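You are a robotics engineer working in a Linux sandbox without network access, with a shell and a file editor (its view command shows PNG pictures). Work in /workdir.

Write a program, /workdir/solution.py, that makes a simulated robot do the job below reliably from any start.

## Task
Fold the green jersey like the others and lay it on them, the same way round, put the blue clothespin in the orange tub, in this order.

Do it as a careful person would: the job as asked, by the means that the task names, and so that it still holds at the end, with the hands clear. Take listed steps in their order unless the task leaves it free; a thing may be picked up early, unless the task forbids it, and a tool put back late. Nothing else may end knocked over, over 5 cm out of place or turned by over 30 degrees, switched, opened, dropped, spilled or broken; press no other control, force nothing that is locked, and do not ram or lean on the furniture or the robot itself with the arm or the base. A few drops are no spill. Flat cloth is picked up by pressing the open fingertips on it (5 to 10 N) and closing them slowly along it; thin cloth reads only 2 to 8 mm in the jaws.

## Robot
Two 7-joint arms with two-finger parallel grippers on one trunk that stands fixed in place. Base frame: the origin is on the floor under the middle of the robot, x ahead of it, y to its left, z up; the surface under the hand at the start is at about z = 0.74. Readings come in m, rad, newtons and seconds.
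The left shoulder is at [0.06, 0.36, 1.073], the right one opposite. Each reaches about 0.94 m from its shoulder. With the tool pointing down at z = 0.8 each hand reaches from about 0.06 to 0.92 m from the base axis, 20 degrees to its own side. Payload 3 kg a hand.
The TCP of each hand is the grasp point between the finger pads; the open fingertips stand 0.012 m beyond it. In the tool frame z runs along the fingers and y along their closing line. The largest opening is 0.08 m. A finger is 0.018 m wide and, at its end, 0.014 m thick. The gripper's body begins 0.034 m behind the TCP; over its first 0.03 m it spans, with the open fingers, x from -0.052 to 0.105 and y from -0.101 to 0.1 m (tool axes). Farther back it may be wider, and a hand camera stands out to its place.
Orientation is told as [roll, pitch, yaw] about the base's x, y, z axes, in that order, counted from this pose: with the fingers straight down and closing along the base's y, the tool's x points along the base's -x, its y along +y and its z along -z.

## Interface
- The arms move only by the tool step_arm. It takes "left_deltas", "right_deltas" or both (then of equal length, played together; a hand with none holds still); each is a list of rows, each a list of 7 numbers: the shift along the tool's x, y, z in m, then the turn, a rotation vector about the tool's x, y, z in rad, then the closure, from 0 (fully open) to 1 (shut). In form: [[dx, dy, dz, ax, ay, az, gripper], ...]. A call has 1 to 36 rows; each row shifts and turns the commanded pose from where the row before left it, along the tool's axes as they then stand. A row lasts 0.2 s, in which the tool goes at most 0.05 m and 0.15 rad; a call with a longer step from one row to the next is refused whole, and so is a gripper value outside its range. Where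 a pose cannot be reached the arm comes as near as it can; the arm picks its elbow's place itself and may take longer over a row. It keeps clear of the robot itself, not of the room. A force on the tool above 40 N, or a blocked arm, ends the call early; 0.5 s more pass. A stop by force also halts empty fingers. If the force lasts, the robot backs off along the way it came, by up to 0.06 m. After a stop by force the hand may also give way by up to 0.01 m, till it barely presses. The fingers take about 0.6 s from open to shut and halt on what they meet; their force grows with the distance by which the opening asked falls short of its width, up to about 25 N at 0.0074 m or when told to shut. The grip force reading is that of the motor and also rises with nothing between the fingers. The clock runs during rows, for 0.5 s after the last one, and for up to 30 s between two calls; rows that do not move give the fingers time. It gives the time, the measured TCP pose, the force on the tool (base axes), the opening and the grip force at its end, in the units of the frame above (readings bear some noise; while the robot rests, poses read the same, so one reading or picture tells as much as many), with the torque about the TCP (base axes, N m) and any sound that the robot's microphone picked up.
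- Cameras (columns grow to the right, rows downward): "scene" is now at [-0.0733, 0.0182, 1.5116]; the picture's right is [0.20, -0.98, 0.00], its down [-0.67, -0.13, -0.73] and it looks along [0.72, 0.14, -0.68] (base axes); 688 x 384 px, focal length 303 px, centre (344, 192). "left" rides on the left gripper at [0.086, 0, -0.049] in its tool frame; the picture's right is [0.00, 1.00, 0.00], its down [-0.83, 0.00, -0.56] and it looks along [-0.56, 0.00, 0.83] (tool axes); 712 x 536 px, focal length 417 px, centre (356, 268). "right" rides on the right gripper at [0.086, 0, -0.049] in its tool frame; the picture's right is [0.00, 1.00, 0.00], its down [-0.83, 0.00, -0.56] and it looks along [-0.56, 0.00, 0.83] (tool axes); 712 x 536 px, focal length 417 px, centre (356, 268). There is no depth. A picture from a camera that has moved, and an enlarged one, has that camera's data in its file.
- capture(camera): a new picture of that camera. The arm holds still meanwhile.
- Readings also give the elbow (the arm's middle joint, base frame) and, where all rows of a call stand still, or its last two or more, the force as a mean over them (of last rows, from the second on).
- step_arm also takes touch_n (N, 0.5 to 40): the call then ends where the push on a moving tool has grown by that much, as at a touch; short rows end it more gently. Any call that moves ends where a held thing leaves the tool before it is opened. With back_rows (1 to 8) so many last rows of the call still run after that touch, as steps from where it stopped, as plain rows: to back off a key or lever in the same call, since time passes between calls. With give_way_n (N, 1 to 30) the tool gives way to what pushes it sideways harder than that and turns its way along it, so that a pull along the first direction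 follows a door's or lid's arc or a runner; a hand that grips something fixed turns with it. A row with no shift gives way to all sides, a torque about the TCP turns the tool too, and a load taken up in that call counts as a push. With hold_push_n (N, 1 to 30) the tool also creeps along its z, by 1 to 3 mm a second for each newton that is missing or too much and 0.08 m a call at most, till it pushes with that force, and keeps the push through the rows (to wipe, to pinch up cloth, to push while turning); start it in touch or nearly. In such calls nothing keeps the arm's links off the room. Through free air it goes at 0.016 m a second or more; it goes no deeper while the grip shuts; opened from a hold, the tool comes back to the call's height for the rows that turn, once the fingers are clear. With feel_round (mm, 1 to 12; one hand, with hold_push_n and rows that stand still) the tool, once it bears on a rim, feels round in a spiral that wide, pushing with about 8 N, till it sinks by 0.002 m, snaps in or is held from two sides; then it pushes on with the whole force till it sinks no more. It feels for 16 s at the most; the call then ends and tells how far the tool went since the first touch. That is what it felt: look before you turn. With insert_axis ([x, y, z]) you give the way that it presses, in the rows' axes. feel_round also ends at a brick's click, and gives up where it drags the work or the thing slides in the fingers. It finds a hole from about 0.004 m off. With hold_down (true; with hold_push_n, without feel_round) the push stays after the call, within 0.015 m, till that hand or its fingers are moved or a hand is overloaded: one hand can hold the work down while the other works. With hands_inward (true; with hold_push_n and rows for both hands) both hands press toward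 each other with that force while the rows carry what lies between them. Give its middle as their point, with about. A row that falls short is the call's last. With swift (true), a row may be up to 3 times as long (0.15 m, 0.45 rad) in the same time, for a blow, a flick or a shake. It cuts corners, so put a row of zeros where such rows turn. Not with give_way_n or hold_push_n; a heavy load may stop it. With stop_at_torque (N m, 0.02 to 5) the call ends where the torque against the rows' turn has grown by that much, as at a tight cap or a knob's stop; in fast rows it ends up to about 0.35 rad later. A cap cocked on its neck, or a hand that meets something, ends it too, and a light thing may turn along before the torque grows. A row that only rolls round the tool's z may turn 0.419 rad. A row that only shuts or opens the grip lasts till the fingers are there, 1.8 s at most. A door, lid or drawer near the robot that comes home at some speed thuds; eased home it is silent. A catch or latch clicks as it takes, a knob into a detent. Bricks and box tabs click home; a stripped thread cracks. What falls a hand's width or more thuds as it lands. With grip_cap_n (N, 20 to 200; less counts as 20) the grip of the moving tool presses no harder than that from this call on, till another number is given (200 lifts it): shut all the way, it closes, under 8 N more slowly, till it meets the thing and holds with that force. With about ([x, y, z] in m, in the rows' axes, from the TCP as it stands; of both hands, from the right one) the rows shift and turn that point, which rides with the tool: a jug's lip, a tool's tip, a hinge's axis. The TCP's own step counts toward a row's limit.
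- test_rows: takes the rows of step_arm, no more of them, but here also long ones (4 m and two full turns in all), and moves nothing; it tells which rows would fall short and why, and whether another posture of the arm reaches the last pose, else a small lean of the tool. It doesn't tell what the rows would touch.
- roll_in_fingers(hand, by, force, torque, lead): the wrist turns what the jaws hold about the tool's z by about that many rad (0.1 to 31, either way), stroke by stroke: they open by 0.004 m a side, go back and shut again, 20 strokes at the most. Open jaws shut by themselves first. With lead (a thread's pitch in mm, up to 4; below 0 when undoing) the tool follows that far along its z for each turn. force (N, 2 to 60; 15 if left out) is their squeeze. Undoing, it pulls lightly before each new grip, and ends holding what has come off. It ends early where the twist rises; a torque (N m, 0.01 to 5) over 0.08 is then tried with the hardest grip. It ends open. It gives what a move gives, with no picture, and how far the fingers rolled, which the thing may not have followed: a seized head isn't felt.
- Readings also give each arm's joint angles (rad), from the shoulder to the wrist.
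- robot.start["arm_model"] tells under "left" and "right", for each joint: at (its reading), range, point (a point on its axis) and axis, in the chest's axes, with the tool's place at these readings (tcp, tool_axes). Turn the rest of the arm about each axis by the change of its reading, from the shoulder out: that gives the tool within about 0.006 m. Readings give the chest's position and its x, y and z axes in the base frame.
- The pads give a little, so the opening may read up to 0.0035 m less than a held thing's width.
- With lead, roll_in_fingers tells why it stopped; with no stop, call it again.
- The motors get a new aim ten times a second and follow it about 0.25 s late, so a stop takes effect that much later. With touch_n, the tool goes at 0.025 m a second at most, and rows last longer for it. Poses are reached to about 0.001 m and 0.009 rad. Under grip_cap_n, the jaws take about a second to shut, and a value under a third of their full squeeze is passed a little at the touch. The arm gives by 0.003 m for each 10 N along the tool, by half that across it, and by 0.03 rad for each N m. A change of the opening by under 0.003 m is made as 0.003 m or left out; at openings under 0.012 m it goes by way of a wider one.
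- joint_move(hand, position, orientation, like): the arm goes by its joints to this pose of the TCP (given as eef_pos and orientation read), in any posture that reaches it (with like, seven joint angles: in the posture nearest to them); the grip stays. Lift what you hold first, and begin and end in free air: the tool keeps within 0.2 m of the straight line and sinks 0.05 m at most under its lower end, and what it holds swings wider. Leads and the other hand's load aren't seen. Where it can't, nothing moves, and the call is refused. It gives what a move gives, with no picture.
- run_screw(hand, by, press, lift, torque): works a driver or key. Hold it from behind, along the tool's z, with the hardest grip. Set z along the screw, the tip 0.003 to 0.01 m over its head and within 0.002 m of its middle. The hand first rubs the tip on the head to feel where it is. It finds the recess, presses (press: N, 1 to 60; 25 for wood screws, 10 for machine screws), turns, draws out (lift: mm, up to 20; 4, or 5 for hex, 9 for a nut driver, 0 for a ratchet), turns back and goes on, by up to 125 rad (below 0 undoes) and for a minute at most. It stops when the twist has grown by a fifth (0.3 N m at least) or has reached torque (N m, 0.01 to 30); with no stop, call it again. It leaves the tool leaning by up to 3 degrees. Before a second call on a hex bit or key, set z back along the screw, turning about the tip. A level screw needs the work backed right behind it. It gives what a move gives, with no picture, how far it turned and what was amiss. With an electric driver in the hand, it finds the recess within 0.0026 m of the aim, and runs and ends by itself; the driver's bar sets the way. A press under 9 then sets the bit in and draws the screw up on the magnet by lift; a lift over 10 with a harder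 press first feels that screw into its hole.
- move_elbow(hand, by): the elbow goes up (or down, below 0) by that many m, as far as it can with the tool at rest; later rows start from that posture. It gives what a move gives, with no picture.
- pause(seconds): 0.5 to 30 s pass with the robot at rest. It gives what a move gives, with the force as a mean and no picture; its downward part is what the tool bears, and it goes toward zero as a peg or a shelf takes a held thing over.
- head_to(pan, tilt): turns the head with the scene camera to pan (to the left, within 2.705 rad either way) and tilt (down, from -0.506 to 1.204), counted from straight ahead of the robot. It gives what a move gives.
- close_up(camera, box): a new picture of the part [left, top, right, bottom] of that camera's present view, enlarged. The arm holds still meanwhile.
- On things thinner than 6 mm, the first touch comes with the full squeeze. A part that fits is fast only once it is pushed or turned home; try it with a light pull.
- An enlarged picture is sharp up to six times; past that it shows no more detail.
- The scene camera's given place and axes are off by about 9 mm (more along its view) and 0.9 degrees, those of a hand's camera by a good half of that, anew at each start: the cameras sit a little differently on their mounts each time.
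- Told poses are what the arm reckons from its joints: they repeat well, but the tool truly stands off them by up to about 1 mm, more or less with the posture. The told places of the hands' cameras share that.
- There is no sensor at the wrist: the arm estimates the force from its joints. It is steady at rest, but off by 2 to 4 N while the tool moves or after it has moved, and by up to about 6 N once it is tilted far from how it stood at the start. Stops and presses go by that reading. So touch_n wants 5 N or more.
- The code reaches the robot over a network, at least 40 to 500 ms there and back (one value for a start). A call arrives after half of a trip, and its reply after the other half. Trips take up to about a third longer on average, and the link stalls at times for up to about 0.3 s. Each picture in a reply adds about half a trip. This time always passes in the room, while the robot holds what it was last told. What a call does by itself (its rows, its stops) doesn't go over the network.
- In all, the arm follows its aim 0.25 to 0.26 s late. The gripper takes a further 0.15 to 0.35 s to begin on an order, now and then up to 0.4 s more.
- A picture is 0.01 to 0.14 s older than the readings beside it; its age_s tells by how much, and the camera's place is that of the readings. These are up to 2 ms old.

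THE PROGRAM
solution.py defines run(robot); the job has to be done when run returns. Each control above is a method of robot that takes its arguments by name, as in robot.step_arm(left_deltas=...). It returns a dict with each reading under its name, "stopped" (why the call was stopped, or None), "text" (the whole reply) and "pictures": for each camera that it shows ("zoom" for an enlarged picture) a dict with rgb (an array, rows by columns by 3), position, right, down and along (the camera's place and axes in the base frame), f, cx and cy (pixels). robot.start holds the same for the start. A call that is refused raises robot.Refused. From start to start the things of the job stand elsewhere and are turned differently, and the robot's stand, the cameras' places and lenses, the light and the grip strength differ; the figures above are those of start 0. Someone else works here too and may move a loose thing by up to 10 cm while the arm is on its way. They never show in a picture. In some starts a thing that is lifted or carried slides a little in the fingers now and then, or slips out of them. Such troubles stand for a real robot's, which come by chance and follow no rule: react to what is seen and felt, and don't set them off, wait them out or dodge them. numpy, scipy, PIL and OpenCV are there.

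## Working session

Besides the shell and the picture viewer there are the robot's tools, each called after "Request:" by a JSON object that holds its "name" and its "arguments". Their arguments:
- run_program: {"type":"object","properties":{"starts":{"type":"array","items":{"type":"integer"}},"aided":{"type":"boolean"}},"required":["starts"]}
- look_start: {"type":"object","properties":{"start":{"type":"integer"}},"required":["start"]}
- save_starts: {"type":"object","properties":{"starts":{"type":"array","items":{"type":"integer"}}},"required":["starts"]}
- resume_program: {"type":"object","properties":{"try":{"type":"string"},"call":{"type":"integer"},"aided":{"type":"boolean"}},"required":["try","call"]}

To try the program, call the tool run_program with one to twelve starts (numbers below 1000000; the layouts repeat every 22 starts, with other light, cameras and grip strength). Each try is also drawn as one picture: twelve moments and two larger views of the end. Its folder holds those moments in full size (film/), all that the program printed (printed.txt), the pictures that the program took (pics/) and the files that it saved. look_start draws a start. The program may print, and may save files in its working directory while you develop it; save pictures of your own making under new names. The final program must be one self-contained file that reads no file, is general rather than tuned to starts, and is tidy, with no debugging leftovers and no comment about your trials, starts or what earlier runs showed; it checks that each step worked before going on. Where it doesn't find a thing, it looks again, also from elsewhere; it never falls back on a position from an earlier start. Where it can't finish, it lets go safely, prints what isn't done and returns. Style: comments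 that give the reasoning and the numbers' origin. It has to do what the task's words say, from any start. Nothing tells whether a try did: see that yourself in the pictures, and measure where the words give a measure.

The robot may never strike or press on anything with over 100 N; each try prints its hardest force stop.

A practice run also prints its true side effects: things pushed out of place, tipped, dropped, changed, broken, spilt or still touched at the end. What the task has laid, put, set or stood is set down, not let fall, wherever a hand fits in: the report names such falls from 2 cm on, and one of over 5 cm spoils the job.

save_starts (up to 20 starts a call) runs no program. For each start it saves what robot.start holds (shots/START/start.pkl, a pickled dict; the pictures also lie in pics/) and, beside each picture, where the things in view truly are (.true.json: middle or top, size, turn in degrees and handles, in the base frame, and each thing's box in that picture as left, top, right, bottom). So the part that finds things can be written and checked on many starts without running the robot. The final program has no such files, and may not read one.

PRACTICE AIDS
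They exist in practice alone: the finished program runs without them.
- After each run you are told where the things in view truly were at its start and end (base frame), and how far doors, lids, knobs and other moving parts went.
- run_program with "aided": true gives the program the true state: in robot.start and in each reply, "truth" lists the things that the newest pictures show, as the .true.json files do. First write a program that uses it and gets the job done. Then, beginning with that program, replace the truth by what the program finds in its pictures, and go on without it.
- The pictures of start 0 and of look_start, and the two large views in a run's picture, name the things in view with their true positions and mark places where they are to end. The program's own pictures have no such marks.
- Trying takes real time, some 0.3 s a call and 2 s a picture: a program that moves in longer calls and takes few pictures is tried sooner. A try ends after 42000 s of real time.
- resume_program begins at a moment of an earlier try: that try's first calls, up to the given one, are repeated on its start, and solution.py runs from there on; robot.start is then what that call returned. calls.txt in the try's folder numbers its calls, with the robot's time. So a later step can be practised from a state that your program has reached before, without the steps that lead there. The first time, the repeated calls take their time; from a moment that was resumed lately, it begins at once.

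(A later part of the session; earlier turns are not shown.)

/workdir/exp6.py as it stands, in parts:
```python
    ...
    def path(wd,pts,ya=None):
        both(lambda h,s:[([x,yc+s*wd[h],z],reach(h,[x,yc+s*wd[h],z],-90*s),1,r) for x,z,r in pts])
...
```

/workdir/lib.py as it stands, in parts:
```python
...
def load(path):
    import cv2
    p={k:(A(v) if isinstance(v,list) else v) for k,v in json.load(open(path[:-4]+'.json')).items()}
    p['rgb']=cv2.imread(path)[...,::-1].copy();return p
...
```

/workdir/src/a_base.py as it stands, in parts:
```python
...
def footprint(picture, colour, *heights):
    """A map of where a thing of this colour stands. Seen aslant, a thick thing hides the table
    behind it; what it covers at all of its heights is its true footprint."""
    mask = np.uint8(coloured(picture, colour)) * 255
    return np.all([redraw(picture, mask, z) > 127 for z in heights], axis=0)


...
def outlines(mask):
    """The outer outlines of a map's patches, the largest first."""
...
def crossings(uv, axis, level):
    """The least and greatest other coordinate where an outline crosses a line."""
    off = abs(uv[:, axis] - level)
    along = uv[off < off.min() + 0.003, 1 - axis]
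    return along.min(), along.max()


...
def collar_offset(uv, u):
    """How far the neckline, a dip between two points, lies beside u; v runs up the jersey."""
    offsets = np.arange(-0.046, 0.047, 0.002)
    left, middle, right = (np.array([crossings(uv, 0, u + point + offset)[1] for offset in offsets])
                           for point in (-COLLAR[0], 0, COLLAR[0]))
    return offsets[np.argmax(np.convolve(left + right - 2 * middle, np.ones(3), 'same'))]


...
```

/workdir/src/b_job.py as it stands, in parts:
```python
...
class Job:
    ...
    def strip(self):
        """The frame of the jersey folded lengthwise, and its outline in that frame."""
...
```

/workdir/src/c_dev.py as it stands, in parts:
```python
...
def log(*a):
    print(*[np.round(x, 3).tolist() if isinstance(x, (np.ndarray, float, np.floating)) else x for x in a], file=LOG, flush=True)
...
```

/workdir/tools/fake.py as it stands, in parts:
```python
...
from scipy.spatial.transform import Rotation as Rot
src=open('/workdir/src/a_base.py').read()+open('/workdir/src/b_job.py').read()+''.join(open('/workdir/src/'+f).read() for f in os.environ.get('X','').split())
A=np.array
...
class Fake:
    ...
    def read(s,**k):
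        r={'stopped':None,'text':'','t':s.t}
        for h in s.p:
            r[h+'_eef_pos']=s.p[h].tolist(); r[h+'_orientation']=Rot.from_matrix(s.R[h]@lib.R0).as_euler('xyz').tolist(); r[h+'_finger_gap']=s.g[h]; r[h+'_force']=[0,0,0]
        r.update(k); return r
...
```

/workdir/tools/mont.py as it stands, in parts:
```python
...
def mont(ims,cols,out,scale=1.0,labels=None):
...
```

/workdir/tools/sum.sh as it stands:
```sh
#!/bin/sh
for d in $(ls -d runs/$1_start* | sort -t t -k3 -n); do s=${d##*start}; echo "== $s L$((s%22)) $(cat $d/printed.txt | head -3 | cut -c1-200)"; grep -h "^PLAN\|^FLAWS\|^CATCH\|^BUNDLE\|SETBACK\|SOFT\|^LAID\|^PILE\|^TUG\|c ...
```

View /workdir/view/a.png

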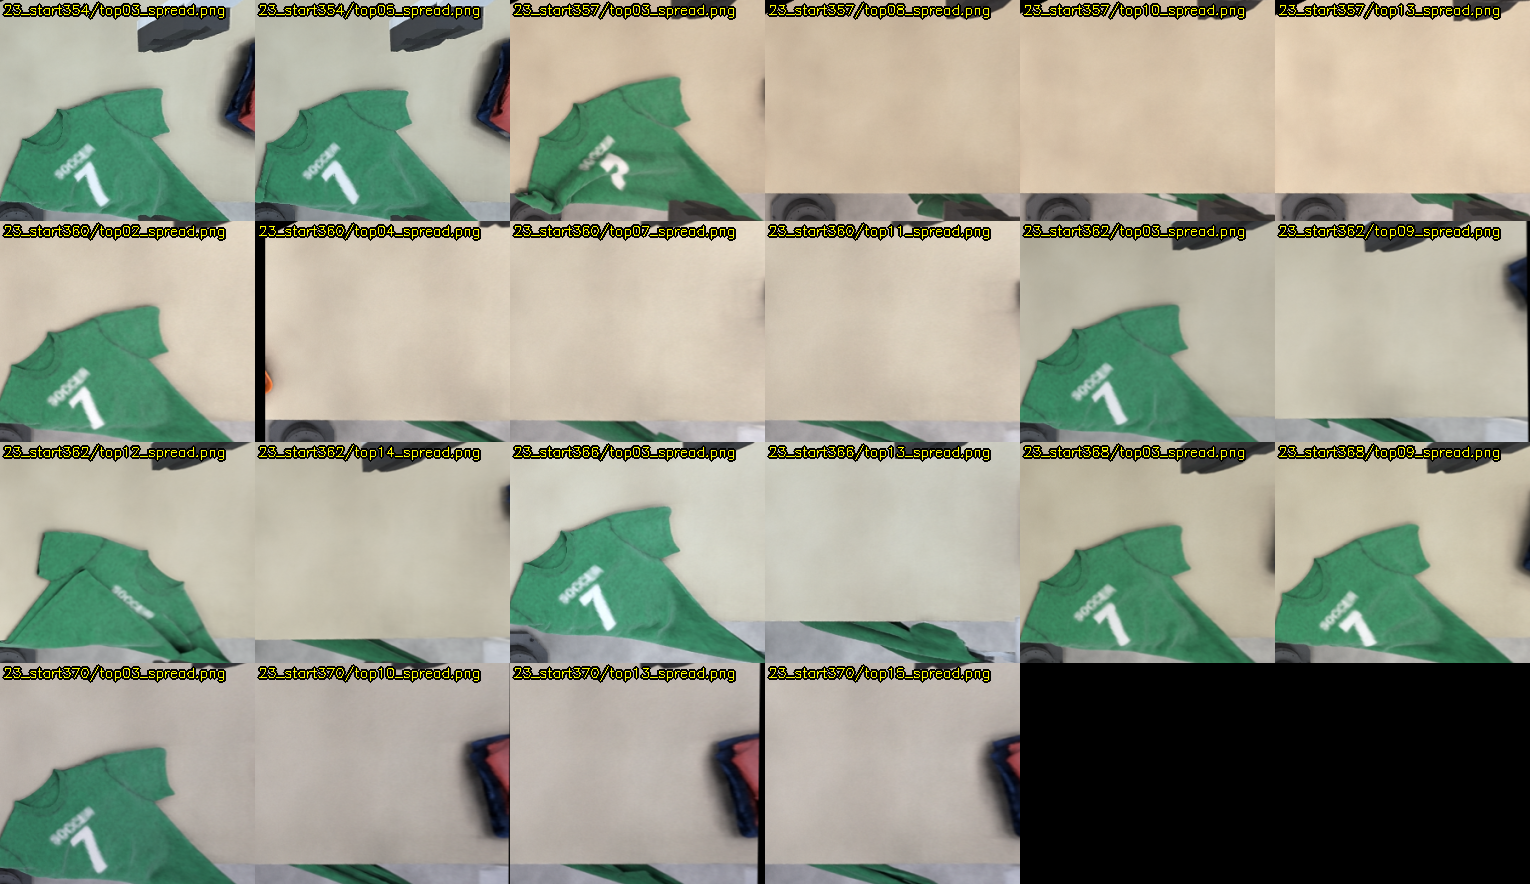

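```bash
cd /workdir && python3 - <<'EOF'
import pickle,numpy as np
st=pickle.load(open('shots/0/start.pkl','rb'))
for h in('left','right'): print(h,[np.round(j['range'],2).tolist() for j in st['arm_model'][h]['joints']] if 'joints' in st['arm_model'][h] else st['arm_model'][h].keys())
EOF
grep -h " n[0-9]" runs/023_start358/log.txt | sed -n '28,75p' | sed 's/F\[[^]]*\]//g; s/real [0-9]* //; s/!!.*/!!/; s/ t [0-9.]*//; s/gap [0-9.]*//g' | grep " r n" | sed 's/| l n[^|]*//' | cut -c1-140; ls runs/023_start358/pics | head -80 | tr '\n' ' '
```

```text
left dict_keys(['at', 'range', 'point', 'axis', 'slides', 'tcp', 'tool_axes'])
right dict_keys(['at', 'range', 'point', 'axis', 'slides', 'tcp', 'tool_axes'])
#43 _caught/catch_corner   | r n19 [0.6612, -0.2602, 1.0398]   q[-0.1, 0.4, -0.0, 1.9, 1.3, 1.5, -2.3]
#47 _caught/catch_corner   | r n4 [0.6338, -0.0942, 0.9883]   q[0.1, 0.4, 0.1, 2.0, 1.5, 1.2, -2.4]
#51 _caught/catch_corner   | r n4 [0.6314, 0.0046, 0.9631]   q[0.2, 0.5, 0.2, 1.9, 1.6, 1.1, -2.4]
#54 fold_and_lay/lay_aside   | r n31 [0.6318, 0.1385, 0.7852]   q[0.7, 1.0, 0.0, 1.2, -0.0, 0.9, -0.8]
#55 lay_aside/release   | r n3 [0.6318, 0.138, 0.844]   q[0.7, 0.9, 0.0, 1.2, -0.0, 1.0, -0.8]
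#56 views/rest   | r n15 [0.5484, -0.3996, 1.1716]   q[0.3, -0.2, -0.4, 2.1, -0.1, 1.3, -0.0]
#66 _caught/catch_corner   | r n19 [0.6596, -0.2599, 1.0402]   q[0.2, 0.4, -0.4, 1.9, 1.4, 1.7, -2.3]
#74 _caught/catch_corner   | r n5 [0.646, -0.0211, 1.0379]   q[0.5, 0.4, -0.3, 1.9, 1.6, 1.3, -2.2]
#78 _caught/catch_corner   | r n4 [0.6373, 0.0899, 1.0121]   q[0.6, 0.5, -0.2, 1.8, 1.7, 1.1, -2.2]
#79 _force/take_diagonal   | r n10 [0.6406, -0.2048, 1.3297]   q[0.6, 0.3, -0.5, 1.0, 0.2, 1.9, -1.4]
#81 _caught/catch_corner   | r n18 [0.6584, -0.0405, 1.481]   q[0.8, 0.1, -0.4, 1.3, 0.3, 1.0, -1.1]
#85 _caught/catch_corner   | r n12 [0.6587, -0.0412, 1.4815]   q[0.8, 0.1, -0.4, 1.2, 0.3, 1.0, -1.7]
#95 _caught/catch_corner   | r n12 [0.6583, -0.0405, 1.4813]   q[0.7, 0.1, -0.3, 1.2, 0.3, 1.0, -2.3]
#105 fold_and_lay/lay_aside   | r n32 [0.6327, 0.1368, 0.7854]   q[0.9, 1.1, -0.3, 1.2, 0.3, 0.9, -1.0]
#106 lay_aside/release   | r n3 [0.6328, 0.137, 0.8444]   q[0.9, 1.0, -0.3, 1.2, 0.3, 1.0, -1.0]
#107 views/rest   | r n15 [0.5513, -0.4, 1.171]   q[0.8, -0.3, -0.8, 2.0, -0.2, 1.3, 0.1]
#115 _caught/catch_corner   | r n19 [0.6611, -0.2599, 1.039]   q[1.9, -1.0, -1.8, 2.0, 0.4, 0.9, -1.8]
#119 _caught/catch_corner   | r n5 [0.6742, -0.0641, 1.0192]   q[2.3, -1.1, -1.8, 1.9, 0.5, 0.6, -1.8]
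#123 _caught/catch_corner   | r n4 [0.6744, 0.0284, 0.9896]   q[2.6, -1.2, -1.9, 1.8, 0.5, 0.4, -1.8]
#124 _force/take_diagonal   | r n10 [0.6389, -0.2154, 1.3303]   q[2.7, -0.4, -2.1, 1.0, -0.4, 1.9, -1.1]
#126 _caught/catch_corner   | r n18 [0.6602, -0.0392, 1.4804]   q[2.5, -0.3, -1.8, 1.2, -0.3, 1.0, -0.8]
#130 _caught/catch_corner   | r n12 [0.6603, -0.0388, 1.4802]   q[2.5, -0.4, -1.6, 1.2, -0.4, 1.0, -1.4]
#140 _caught/catch_corner   | r n12 [0.6606, -0.0395, 1.4798]   q[2.5, -0.5, -1.6, 1.2, -0.5, 1.0, -1.9]
#150 fold_and_lay/lay_aside   | r n32 [0.6463, 0.0328, 0.8868]   q[2.9, -1.5, -1.6, 1.5, -1.5, 1.6, -0.4] !!
000_left.json 000_left.png 000_right.json 000_right.png 000_scene.json 000_scene.png 003_zoom.json 003_zoom.png 006_zoom.json 006_zoom.png 008_right.json 008_right.png 011_right.json 011_right.png 015_left.json 015_left.png 017_left.json 017_left.png 026_left.json 026_left.png 029_left.json 029_left.png 031_left.json 031_left.png 040_left.json 040_left.png 047_left.json 047_left.png 049_left.json 049_left.png 056_right.json 056_right.png 057_scene.json 057_scene.png 058_zoom.json 058_zoom.png 060_right.json 060_right.png 061_scene.json 061_scene.png 062_zoom.json 062_zoom.png 073_zoom.json 073_zoom.png 075_left.json 075_left.png 078_left.json 078_left.png 085_right.json 085_right.png 086_scene.json 086_scene.png 087_zoom.json 087_zoom.png 089_right.json 089_right.png 090_scene.json 090_scene.png 091_zoom.json 091_zoom.png 093_right.json 093_right.png 094_scene.json 094_scene.png 095_zoom.json 095_zoom.png 101_left.json 101_left.png 102_scene.json 102_scene.png 103_zoom.json 103_zoom.png 105_left.json 105_left.png 106_scene.json 106_scene.png 107_zoom.json 107_zoom.png 109_left.json 109_left.png 
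```

```bash
cd /workdir && python3 - <<'EOF'
import sys,glob,json,cv2,numpy as np
sys.path.insert(0,'tools'); from mont import mont
ims=[];labs=[]
for s in (358,357,360,362):
    fs=sorted(glob.glob(f'runs/023_start{s}/pics/*_scene.png'))[1:]
    last=-99;sel=[]
    for f in fs:
        n=int(f.split('/')[-1][:3])
        cam=[g for g in glob.glob(f'runs/023_start{s}/pics/{n-1:03d}_*.png')]
        side=cam[0].split('_')[-1] if cam else ''
        if sel and sel[-1][1]==side and n-sel[-1][2]<14: sel[-1]=(cam[0],side,n)
        else: sel.append((cam[0],side,n))
    for c,side,n in sel[:7]: ims.append(cv2.imread(c)[:,150:560]); labs.append(f'{s} {n-1} {side}')
    while len(ims)%7: ims.append(np.zeros((536,410,3),np.uint8)); labs.append('')
mont(ims,7,'view/a.png',0.52,labs)
EOF
```

```text
Traceback (most recent call last):
  File "<stdin>", line 12, in <module>
IndexError: list index out of range
```

View /workdir/view/a.png

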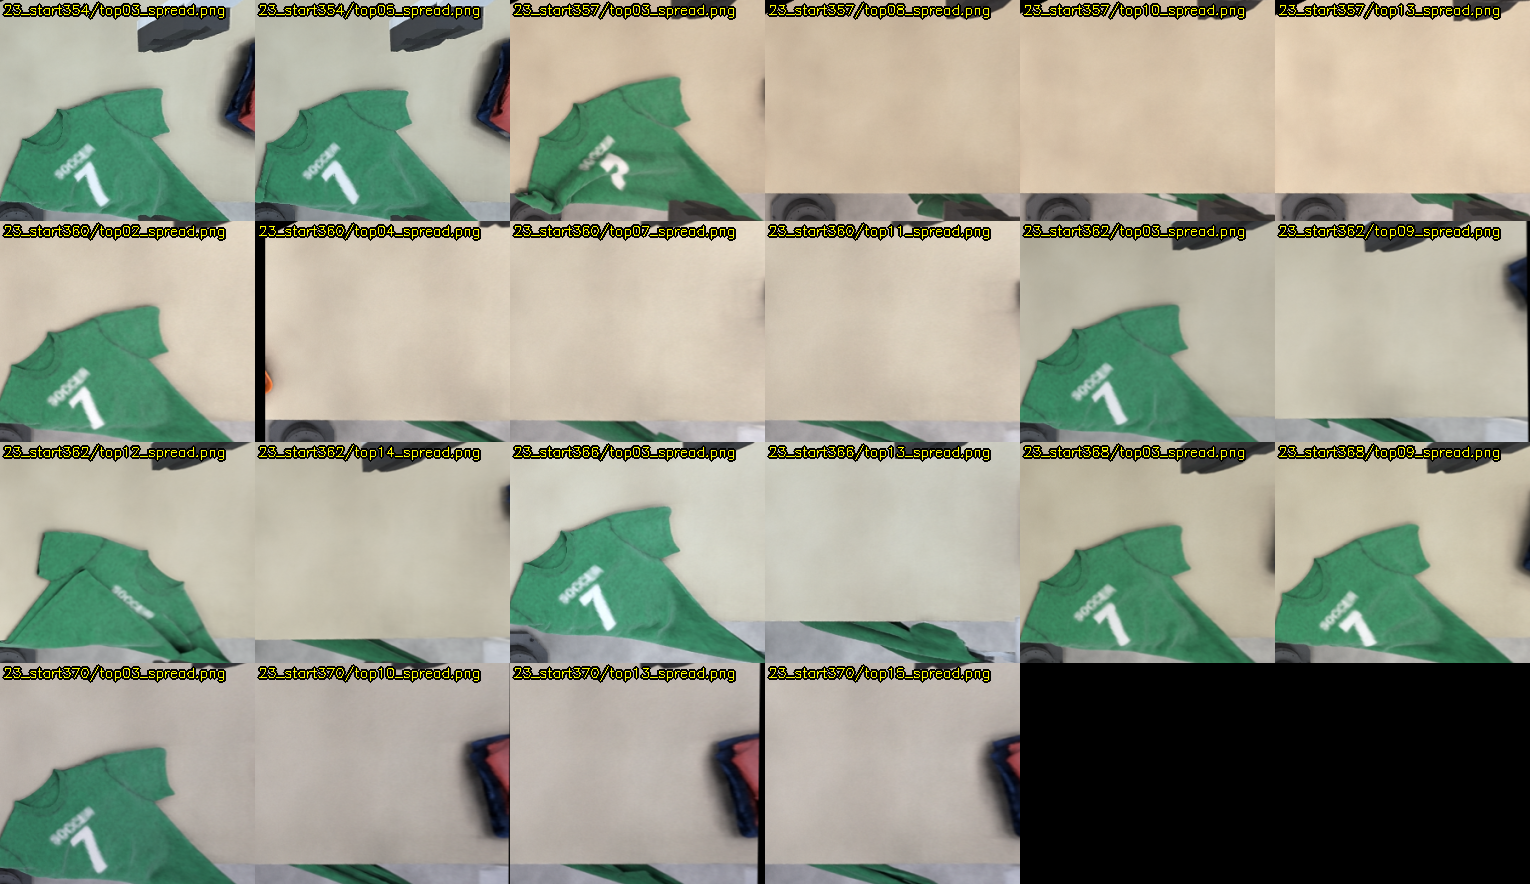

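```bash
cd /workdir && cat > tools/hangs.py <<'EOF'
import sys,glob,json,cv2,numpy as np
sys.path.insert(0,'tools'); from mont import mont
ims=[];labs=[];C=8
for s in sys.argv[2:]:
    d=f'runs/{sys.argv[1]}_start{s}'; sel=[]
    for f in sorted(glob.glob(f'{d}/pics/*_scene.png'))[1:]:
        n=int(f.split('/')[-1][:3]); cam=[g for g in glob.glob(f'{d}/pics/{n-1:03d}_*.png') if 'zoom' not in g and 'scene' not in g]
        if not cam: continue
        side=cam[0].split('_')[-1][:-4]
        if not(sel and sel[-1][1]==side and n-sel[-1][3]<14): sel.append([cam[0],side,n,n])
        sel[-1][3]=n
    for c,side,n,_ in sel[:C]: ims.append(cv2.imread(c)[:,170:540]); labs.append(f'{s} {n-1} {side}')
    while len(ims)%C: ims.append(np.zeros((536,370,3),np.uint8)); labs.append('')
mont(ims,C,'view/a.png',0.5,labs)
EOF
python3 tools/hangs.py 023 358 357 360 362 && echo ok
```

```text
ok
```

View /workdir/view/a.png

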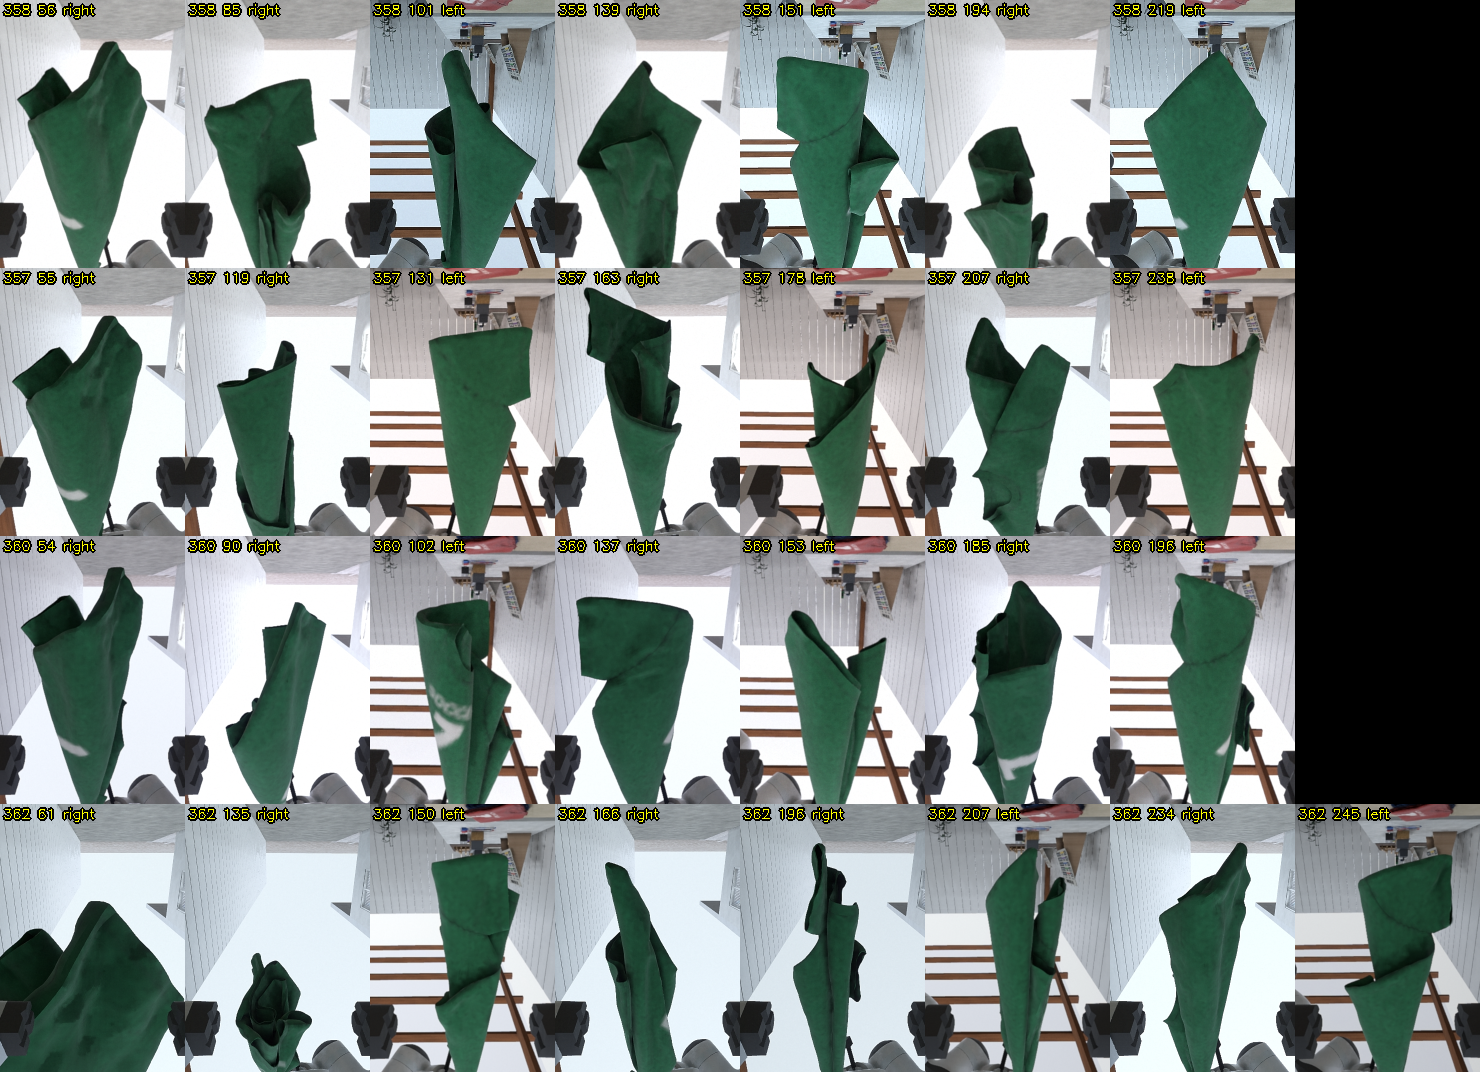

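```bash
cd /workdir && python3 - <<'EOF'
import sys,glob,cv2,numpy as np
sys.path.insert(0,'tools'); from mont import mont
ims=[];labs=[]
for s,skip in ((357,0),(365,0),(354,1),(370,0),(371,0)):
    fs=sorted(glob.glob(f'runs/023_start{s}/top*.png'))
    k=[i for i,f in enumerate(fs) if 'spread' in f][skip]
    sel=[f for f in fs[k+1:k+7]]
    sel=[f for f in sel[:([i for i,f in enumerate(sel) if 'take_tip' in f]+[6])[0]]][:5]
    for f in sel: ims.append(cv2.imread(f)[20:]); labs.append(f'{s} '+f.split('/')[-1][3:-4])
    while len(ims)%5: ims.append(np.zeros((240,300,3),np.uint8)); labs.append('')
mont(ims,5,'view/a.png',1.0,labs)
EOF
for r in $(ls runs | cut -c1-3 | uniq); do n=$(ls -d runs/${r}_* | wc -l); f=$(ls runs/${r}_*/log.txt 2>/dev/null | head -1); [ -n "$f" ] && echo -n "$r n=$n: " && grep -h "lay_away " $f | head -1 | grep -o "real [0-9]*" | tr '\n' ' '; done; echo
```

```text
005 n=12: 006 n=12: 007 n=10: 008 n=10: 009 n=12: 010 n=5: 011 n=3: 012 n=3: 013 n=2: 014 n=12: real 165 015 n=12: real 130 016 n=1: 017 n=1: 018 n=1: 019 n=12: real 93 020 n=12: 021 n=12: 022 n=12: real 120 023 n=12: 
```

View /workdir/view/a.png

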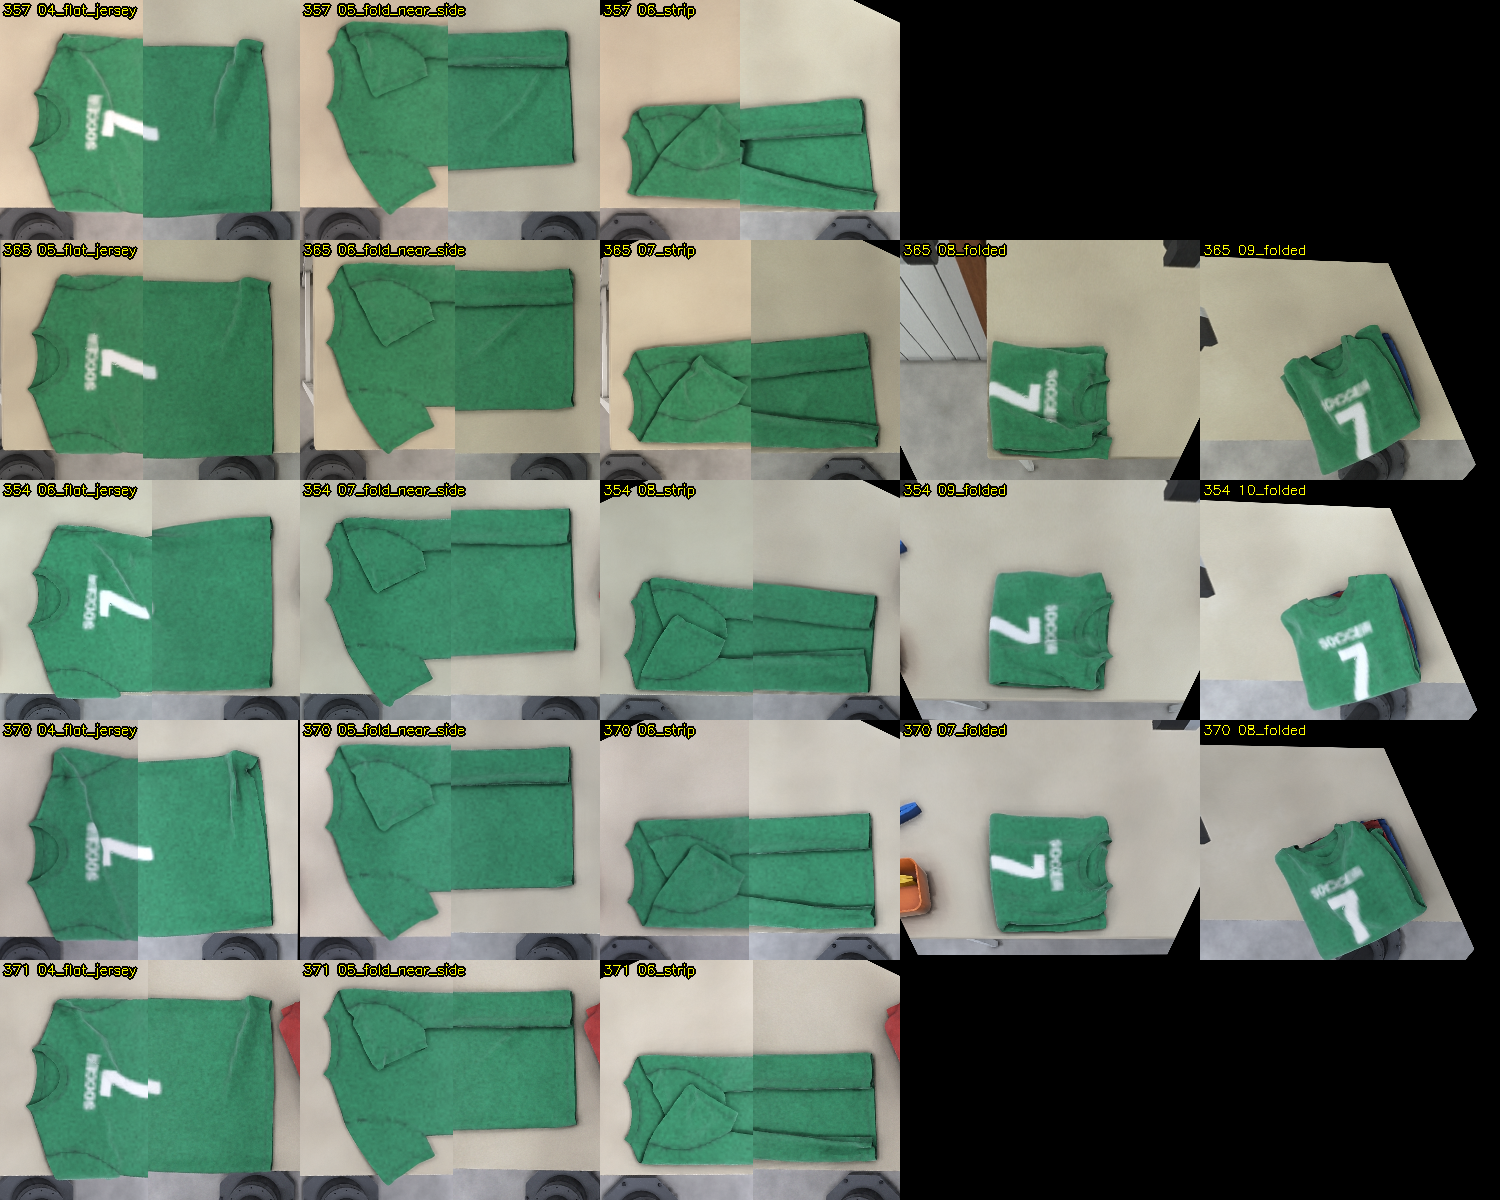

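```bash
cd /workdir && cat > /tmp/camerr.py <<'EOF'
import glob,re,json,ast,cv2,numpy as np,sys
sys.path.insert(0,'/workdir')
G={}; exec(open('src/a_base.py').read(),G); globals().update({k:v for k,v in G.items() if k[0]!='_'})
def load(f):
    j=json.load(open(f[:-4]+'.json')); 
    return j,cv2.imread(f)[...,::-1].copy()
rows=[]
for d in sorted(glob.glob('runs/019_*')+glob.glob('runs/022_*')+glob.glob('runs/023_*')):
    L=open(d+'/log.txt').read().split('\n')
    i=[k for k,l in enumerate(L) if 'fold_near_side/from_above' in l and 'capture left' in l]
    if not i: continue
    i=i[0]; J=next((ast.literal_eval(l[l.index('{'):]) for l in L[i:i+5] if l.strip().startswith('J ')),None)
    fl=[ast.literal_eval(l[l.index('['):]) for l in L[i:] if l.startswith('FLAWS')][:2]
    if not J or len(fl)<2 or len(fl[1])<5: continue
    n=sum('capture left' in l for l in L[:i+1]); f=sorted(glob.glob(d+'/pics/*_left.png'))[n]
    k=int(f.split('/')[-1][:3]); g=d+f'/pics/{k+1:03d}_right.png'
    P=[]
    for x in(f,g):
        j,rgb=load(x)
        if not rows and not P: print({a:b for a,b in j.items()})
        P.append((j,rgb))
    rows.append((d[5:],J,fl,P))
import pickle; pickle.dump(rows,open('/tmp/rows.pkl','wb')); print(len(rows))
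EOF
python3 /tmp/camerr.py | cut -c1-600
```

```text
{'position': [0.6915, 0.457, 1.0975], 'right': [1.0, 0.0004, 0.0001], 'down': [0.0003, -0.8237, 0.5671], 'along': [0.0003, -0.5671, -0.8237], 'f': 416.9, 'cx': 356.0, 'cy': 268.0, 'age_s': 0.046}
30
```

```bash
cd /workdir && cat > /tmp/camerr2.py <<'EOF'
import pickle,numpy as np,cv2
G={}; exec(open('src/a_base.py').read(),G); globals().update({k:v for k,v in G.items() if k[0]!='_'})
R=[]
for name,J,fl,P in pickle.load(open('/tmp/rows.pkl','rb')):
    O=[]
    for j,rgb in P:
        p=dict(j,rgb=rgb); O.append(outlines(footprint(p,'green',0.743))[0])
    c=np.array(J['own_corners'])[:,:2]; hem=c[:2][np.argmin(c[:2,0])]; neck=np.array(J['neck'][:2])
    o=O[1]; mh=o[np.argmin(o.sum(axis=1))]; er=np.array([crossings(o,1,mh[1]+0.015)[0],crossings(o,0,mh[0]+0.015)[0]])-hem
    o=O[0]; u=neck[0]+collar_offset(o,neck[0]); el=np.array([u,crossings(o,0,u)[1]])-neck
    R.append([*el,*er,fl[0][0],fl[0][2],*fl[1][:4]]); print(name,np.round(np.array(R[-1])*1000).astype(int).tolist())
R=np.array(R); print('mean',np.round(R.mean(0)*1000),'sd',np.round(R.std(0)*1000)); print(np.round(np.corrcoef(R.T)[[0,2]],2))
EOF
python3 /tmp/camerr2.py
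```

```text
019_start308 [0, 0, -9, 1, -24, -8, 4, 6, -2, -28]
019_start309 [-2, -3, -15, 3, 2, -16, 16, -4, 0, -12]
019_start310 [2, -1, -8, 3, -6, -4, 10, -4, -4, -12]
019_start312 [-2, -4, 1, 6, 10, 3, -7, -1, 1, 6]
019_start314 [-4, 3, -11, 13, -14, -1, 12, 4, 2, -10]
019_start315 [2, 1, 0, 3, -10, 10, 4, -6, -4, -6]
019_start318 [0, 0, 0, 2, 0, 1, -2, -4, 0, -2]
019_start319 [-2, 0, -7, -3, 2, -13, 11, 1, -1, 2]
019_start321 [6, 2, -6, 1, -10, 15, 11, -7, -7, -12]
019_start324 [0, -2, 9, 10, 12, 7, -8, 0, 7, 18]
022_start330 [0, 0, 1, 1, 18, 0, -6, -4, 2, 6]
022_start333 [4, -2, -6, -2, 12, -15, 8, -6, -2, 4]
022_start335 [0, 8, -28, -6, -18, 16, 44, -6, -14, -20]
022_start337 [4, -1, -6, 3, 14, -2, -5, 3, 3, 10]
022_start340 [0, -1, -2, 0, 8, -7, 5, 5, 7, 4]
022_start341 [-6, 7, -1, 9, -6, 6, 11, -3, 5, 0]
022_start342 [2, 2, -6, 6, -2, 13, 14, 2, -4, -2]
022_start343 [2, 1, 1, 3, 4, 2, 9, -3, -1, 6]
022_start344 [0, -1, -5, 7, -18, -13, 1, 6, 0, -12]
022_start347 [0, 1, -7, 5, 16, -8, 4, -9, 0, 6]
022_start348 [-2, 1, -7, 4, -2, -20, 0, 0, 10, -8]
023_start354 [-8, -3, -4, -7, 14, -14, -4, 16, 24, 16]
023_start357 [8, -5, -1, -1, -20, 21, 2, -28, -40, -28]
023_start362 [0, 1, -4, -1, -4, -1, 14, 0, -2, -6]
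023_start365 [8, 1, -1, 2, -6, 7, 8, -14, -30, -18]
023_start366 [2, -3, -5, 0, 12, 6, 8, 0, 2, 10]
023_start368 [0, 3, -4, -1, -6, 14, 12, 0, 0, -4]
023_start370 [2, -1, -3, -2, -8, 2, 8, -8, -4, 0]
023_start371 [0, 7, 2, 3, -4, 5, 0, -8, 4, 4]
023_start372 [0, 1, -4, -6, 20, -1, -10, 4, 6, 16]
mean [ 1.  0. -5.  2. -0.  0.  6. -2. -1. -2.] sd [ 3.  3.  6.  5. 12. 10. 10.  7. 11. 12.]
[[ 1.   -0.19  0.11 -0.12 -0.18  0.45  0.05 -0.67 -0.77 -0.35]
 [ 0.11 -0.29  1.    0.28  0.33  0.13 -0.76 -0.08  0.12  0.46]]
```

```bash
cd /workdir && f() { sed 's/F\[[^]]*\]//g; s/real [0-9]* //; s/!!.*/!!/; s/ t [0-9.]*//; s/q\[[^]]*\]//g' | cut -c1-150; }; grep -h "strip (\|take_shoulders/pinch\|fold_in_half\|hem_under" runs/023_start372/log.txt | f; echo; grep -h "strip (\|fold_in_half\|hem_under\|take_bundle" runs/023_start366/log.txt | f; echo; grep -h "strip (\|take_shoulders/pinch\|fold_in_half/through" runs/023_start371/log.txt | f; cat src/p_arms.py; for r in 019 022 023; do grep -h "take_shoulders/pinch" runs/${r}_*/log.txt | grep -o "gap 0.00[0-9]*" | cut -c9-10 | tr '\n' ' '; echo; done
```

```text
   strip (F(0.685,-0.342 89.7), [[-0.097, 0.093], [-0.1, 0.104], [-0.097, 0.109]], np.float64(0.498))
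#83 fold_in_half/take_shoulders   | l n11 [0.7756, 0.1241, 0.9795]  gap 0.0396  | r n11 [0.6092, -0.1499, 0.9305]  gap 0.0401 
#84 fold_in_half/take_shoulders   | r n8 [0.6095, 0.1195, 0.7821]  gap 0.0401 
#85 take_shoulders/pinch   | l n9 [0.7763, 0.1232, 0.7564]  gap 0.0394  | r n9 [0.6097, 0.1209, 0.7585]  gap 0.0403 
#86 take_shoulders/pinch   | l n3 [0.7764, 0.1221, 0.7562]  gap 0.0  | r n3 [0.6101, 0.1208, 0.7586]  gap 0.0038 
#88 take_shoulders/pinch   | l n5 [0.7748, 0.1192, 0.7559]  gap 0.0479 
#89 take_shoulders/pinch   | l n3 [0.7747, 0.1189, 0.7563]  gap 0.0086 
#90 fold_in_half/through   | l n24 [0.7738, 0.0493, 0.9058]  gap 0.0079  | r n24 [0.61, 0.0513, 0.9053]  gap 0.0036 
#91 fold_in_half/hem_under_hands capture rightNone
   hem_under_hands [0.026, 0.278]
#92 fold_in_half/through   | l n10 [0.7956, -0.0166, 0.7743]  gap 0.0079  | r n10 [0.6315, -0.0165, 0.7754]  gap 0.0036 
#93 fold_in_half/release   | r n5 [0.6314, -0.0714, 0.7945]  gap 0.0295  !!
#94 fold_and_lay/fold_in_half   | r n3 [0.6313, -0.0739, 0.7946]  gap 0.0295  !!

   strip (F(0.678,-0.246 89.7), [[-0.104, 0.104], [-0.1, 0.1], [-0.099, 0.103]], np.float64(0.486))
#80 fold_in_half/take_shoulders   | l n11 [0.7644, 0.2093, 0.9822]  gap 0.0399  | r n11 [0.6011, -0.1492, 0.9305]  gap 0.04 
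#81 fold_in_half/take_shoulders   | r n10 [0.5994, 0.2048, 0.7815]  gap 0.04 
#84 fold_in_half/through   | l n20 [0.766, 0.051, 0.906]  gap 0.0043  | r n20 [0.6011, 0.0509, 0.9051]  gap 0.0036 
#85 fold_in_half/hem_under_hands capture rightNone
   hem_under_hands [0.007, 0.168]
#86 fold_in_half/through   | l n10 [0.768, -0.032, 0.7751]  gap 0.0043  | r n10 [0.6045, -0.0358, 0.7746]  gap 0.0038 
#87 fold_in_half/release   | r n5 [0.6041, -0.0912, 0.8043]  gap 0.0298 
#88 fold_and_lay/fold_in_half   | r n3 [0.574, -0.1913, 0.8245]  gap 0.0298 
#89 fold_in_half/release   | l n5 [0.7684, -0.0868, 0.8349]  gap 0.0304 
#90 fold_and_lay/fold_in_half   | l n5 [0.7674, 0.0934, 0.9797]  gap 0.0304  | r n5 [0.6539, -0.2559, 1.0007]  gap 0.0298 
#91 fold_in_half/rest   | l n23 [0.5499, 0.3999, 1.1712]  gap 0.0774 
#108 lay_on_pile/take_bundle   | l n22 [0.7642, -0.0546, 0.9788]  gap 0.0654  | r n22 [0.6023, -0.301, 0.9297]  gap 0.0638 
#109 lay_on_pile/take_bundle   | r n7 [0.6022, -0.0509, 0.8199]  gap 0.0638 
#110 take_bundle/pinch   | l n8 [0.7661, -0.0547, 0.8342]  gap 0.0654  | r n8 [0.6022, -0.051, 0.79]  gap 0.0638  !!

   strip (F(0.649,-0.247 91.6), [[-0.108, 0.106], [-0.098, 0.108], [-0.105, 0.113]], np.float64(0.5))
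#82 take_shoulders/pinch   | l n9 [0.7287, 0.2193, 0.7559]  gap 0.04  | r n9 [0.55, 0.2144, 0.7593]  gap 0.04 
#83 take_shoulders/pinch   | l n3 [0.7288, 0.218, 0.7562]  gap 0.0053  | r n3 [0.5503, 0.2145, 0.7592]  gap 0.0056 
#84 fold_in_half/through   | l n20 [0.7286, 0.2149, 0.8261]  gap 0.0  | r n20 [0.5505, 0.2098, 0.8254]  gap 0.0028  !!

def run(robot):
    spy = Spy(robot); J = Job(spy); A = J.arms; UP = 0.085
    J.front, J.hem = {0: (0.51, -0.24), 1: (0.51, -0.13), 2: (0.56, -0.3)}[START % 5]
    J.pile = Frame((0.7, -0.5), 10, np.array([0.205, 0.23])); J.width = 0.21
    rows = A.rows
    def lifted(ways):
        return rows({h: [w if w.at is None or w.at[2] > 0.84 else w._replace(at=[*w.at[:2], 0.84 + (w.at[2] - 0.75) * 0.05]) for w in W] for h, W in ways.items()})
    A.rows = lifted
    A.holds = lambda h: A.asked[h] == 0
    A.gap = lambda h: max(0.004, A.readings[h + '_finger_gap'])
    st = Frame((J.front + 0.125, J.hem), 90)
    O = polyline([[.105, 0], [.105, .455], COLLAR, NECK, mirrored(COLLAR), [-.105, .455], [-.105, 0], [.105, 0]], 0.002)
    J.cloth = lambda *a: (st.world(O), None); A.picture = lambda *a: None
    J.hem_under_hands = lambda s, e: e
    def bundle(x, y, yaw):
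        J.from_above(x, y, 0.2); A.rest(['left']); A.look('right', J.pile.origin, 90)
        A.move({'right': [To([x - 0.09, y, 0.93], posture(-90), 0.045)]}); A.rest()
    J.bundle = bundle
    try: J.fold_in_half()
    except Setback: pass
63 36 53 34 68 46 24 53 79 2 36 31 24 43 76 32 46 27 37 55 15 33 39 44 
45 19 43 35 59 39 62 44 29 74 24 36 49 42 42 42 22 29 36 58 
34 43 72 51 7 75 46 39 37 53 36 39 53 56 38 86 
```

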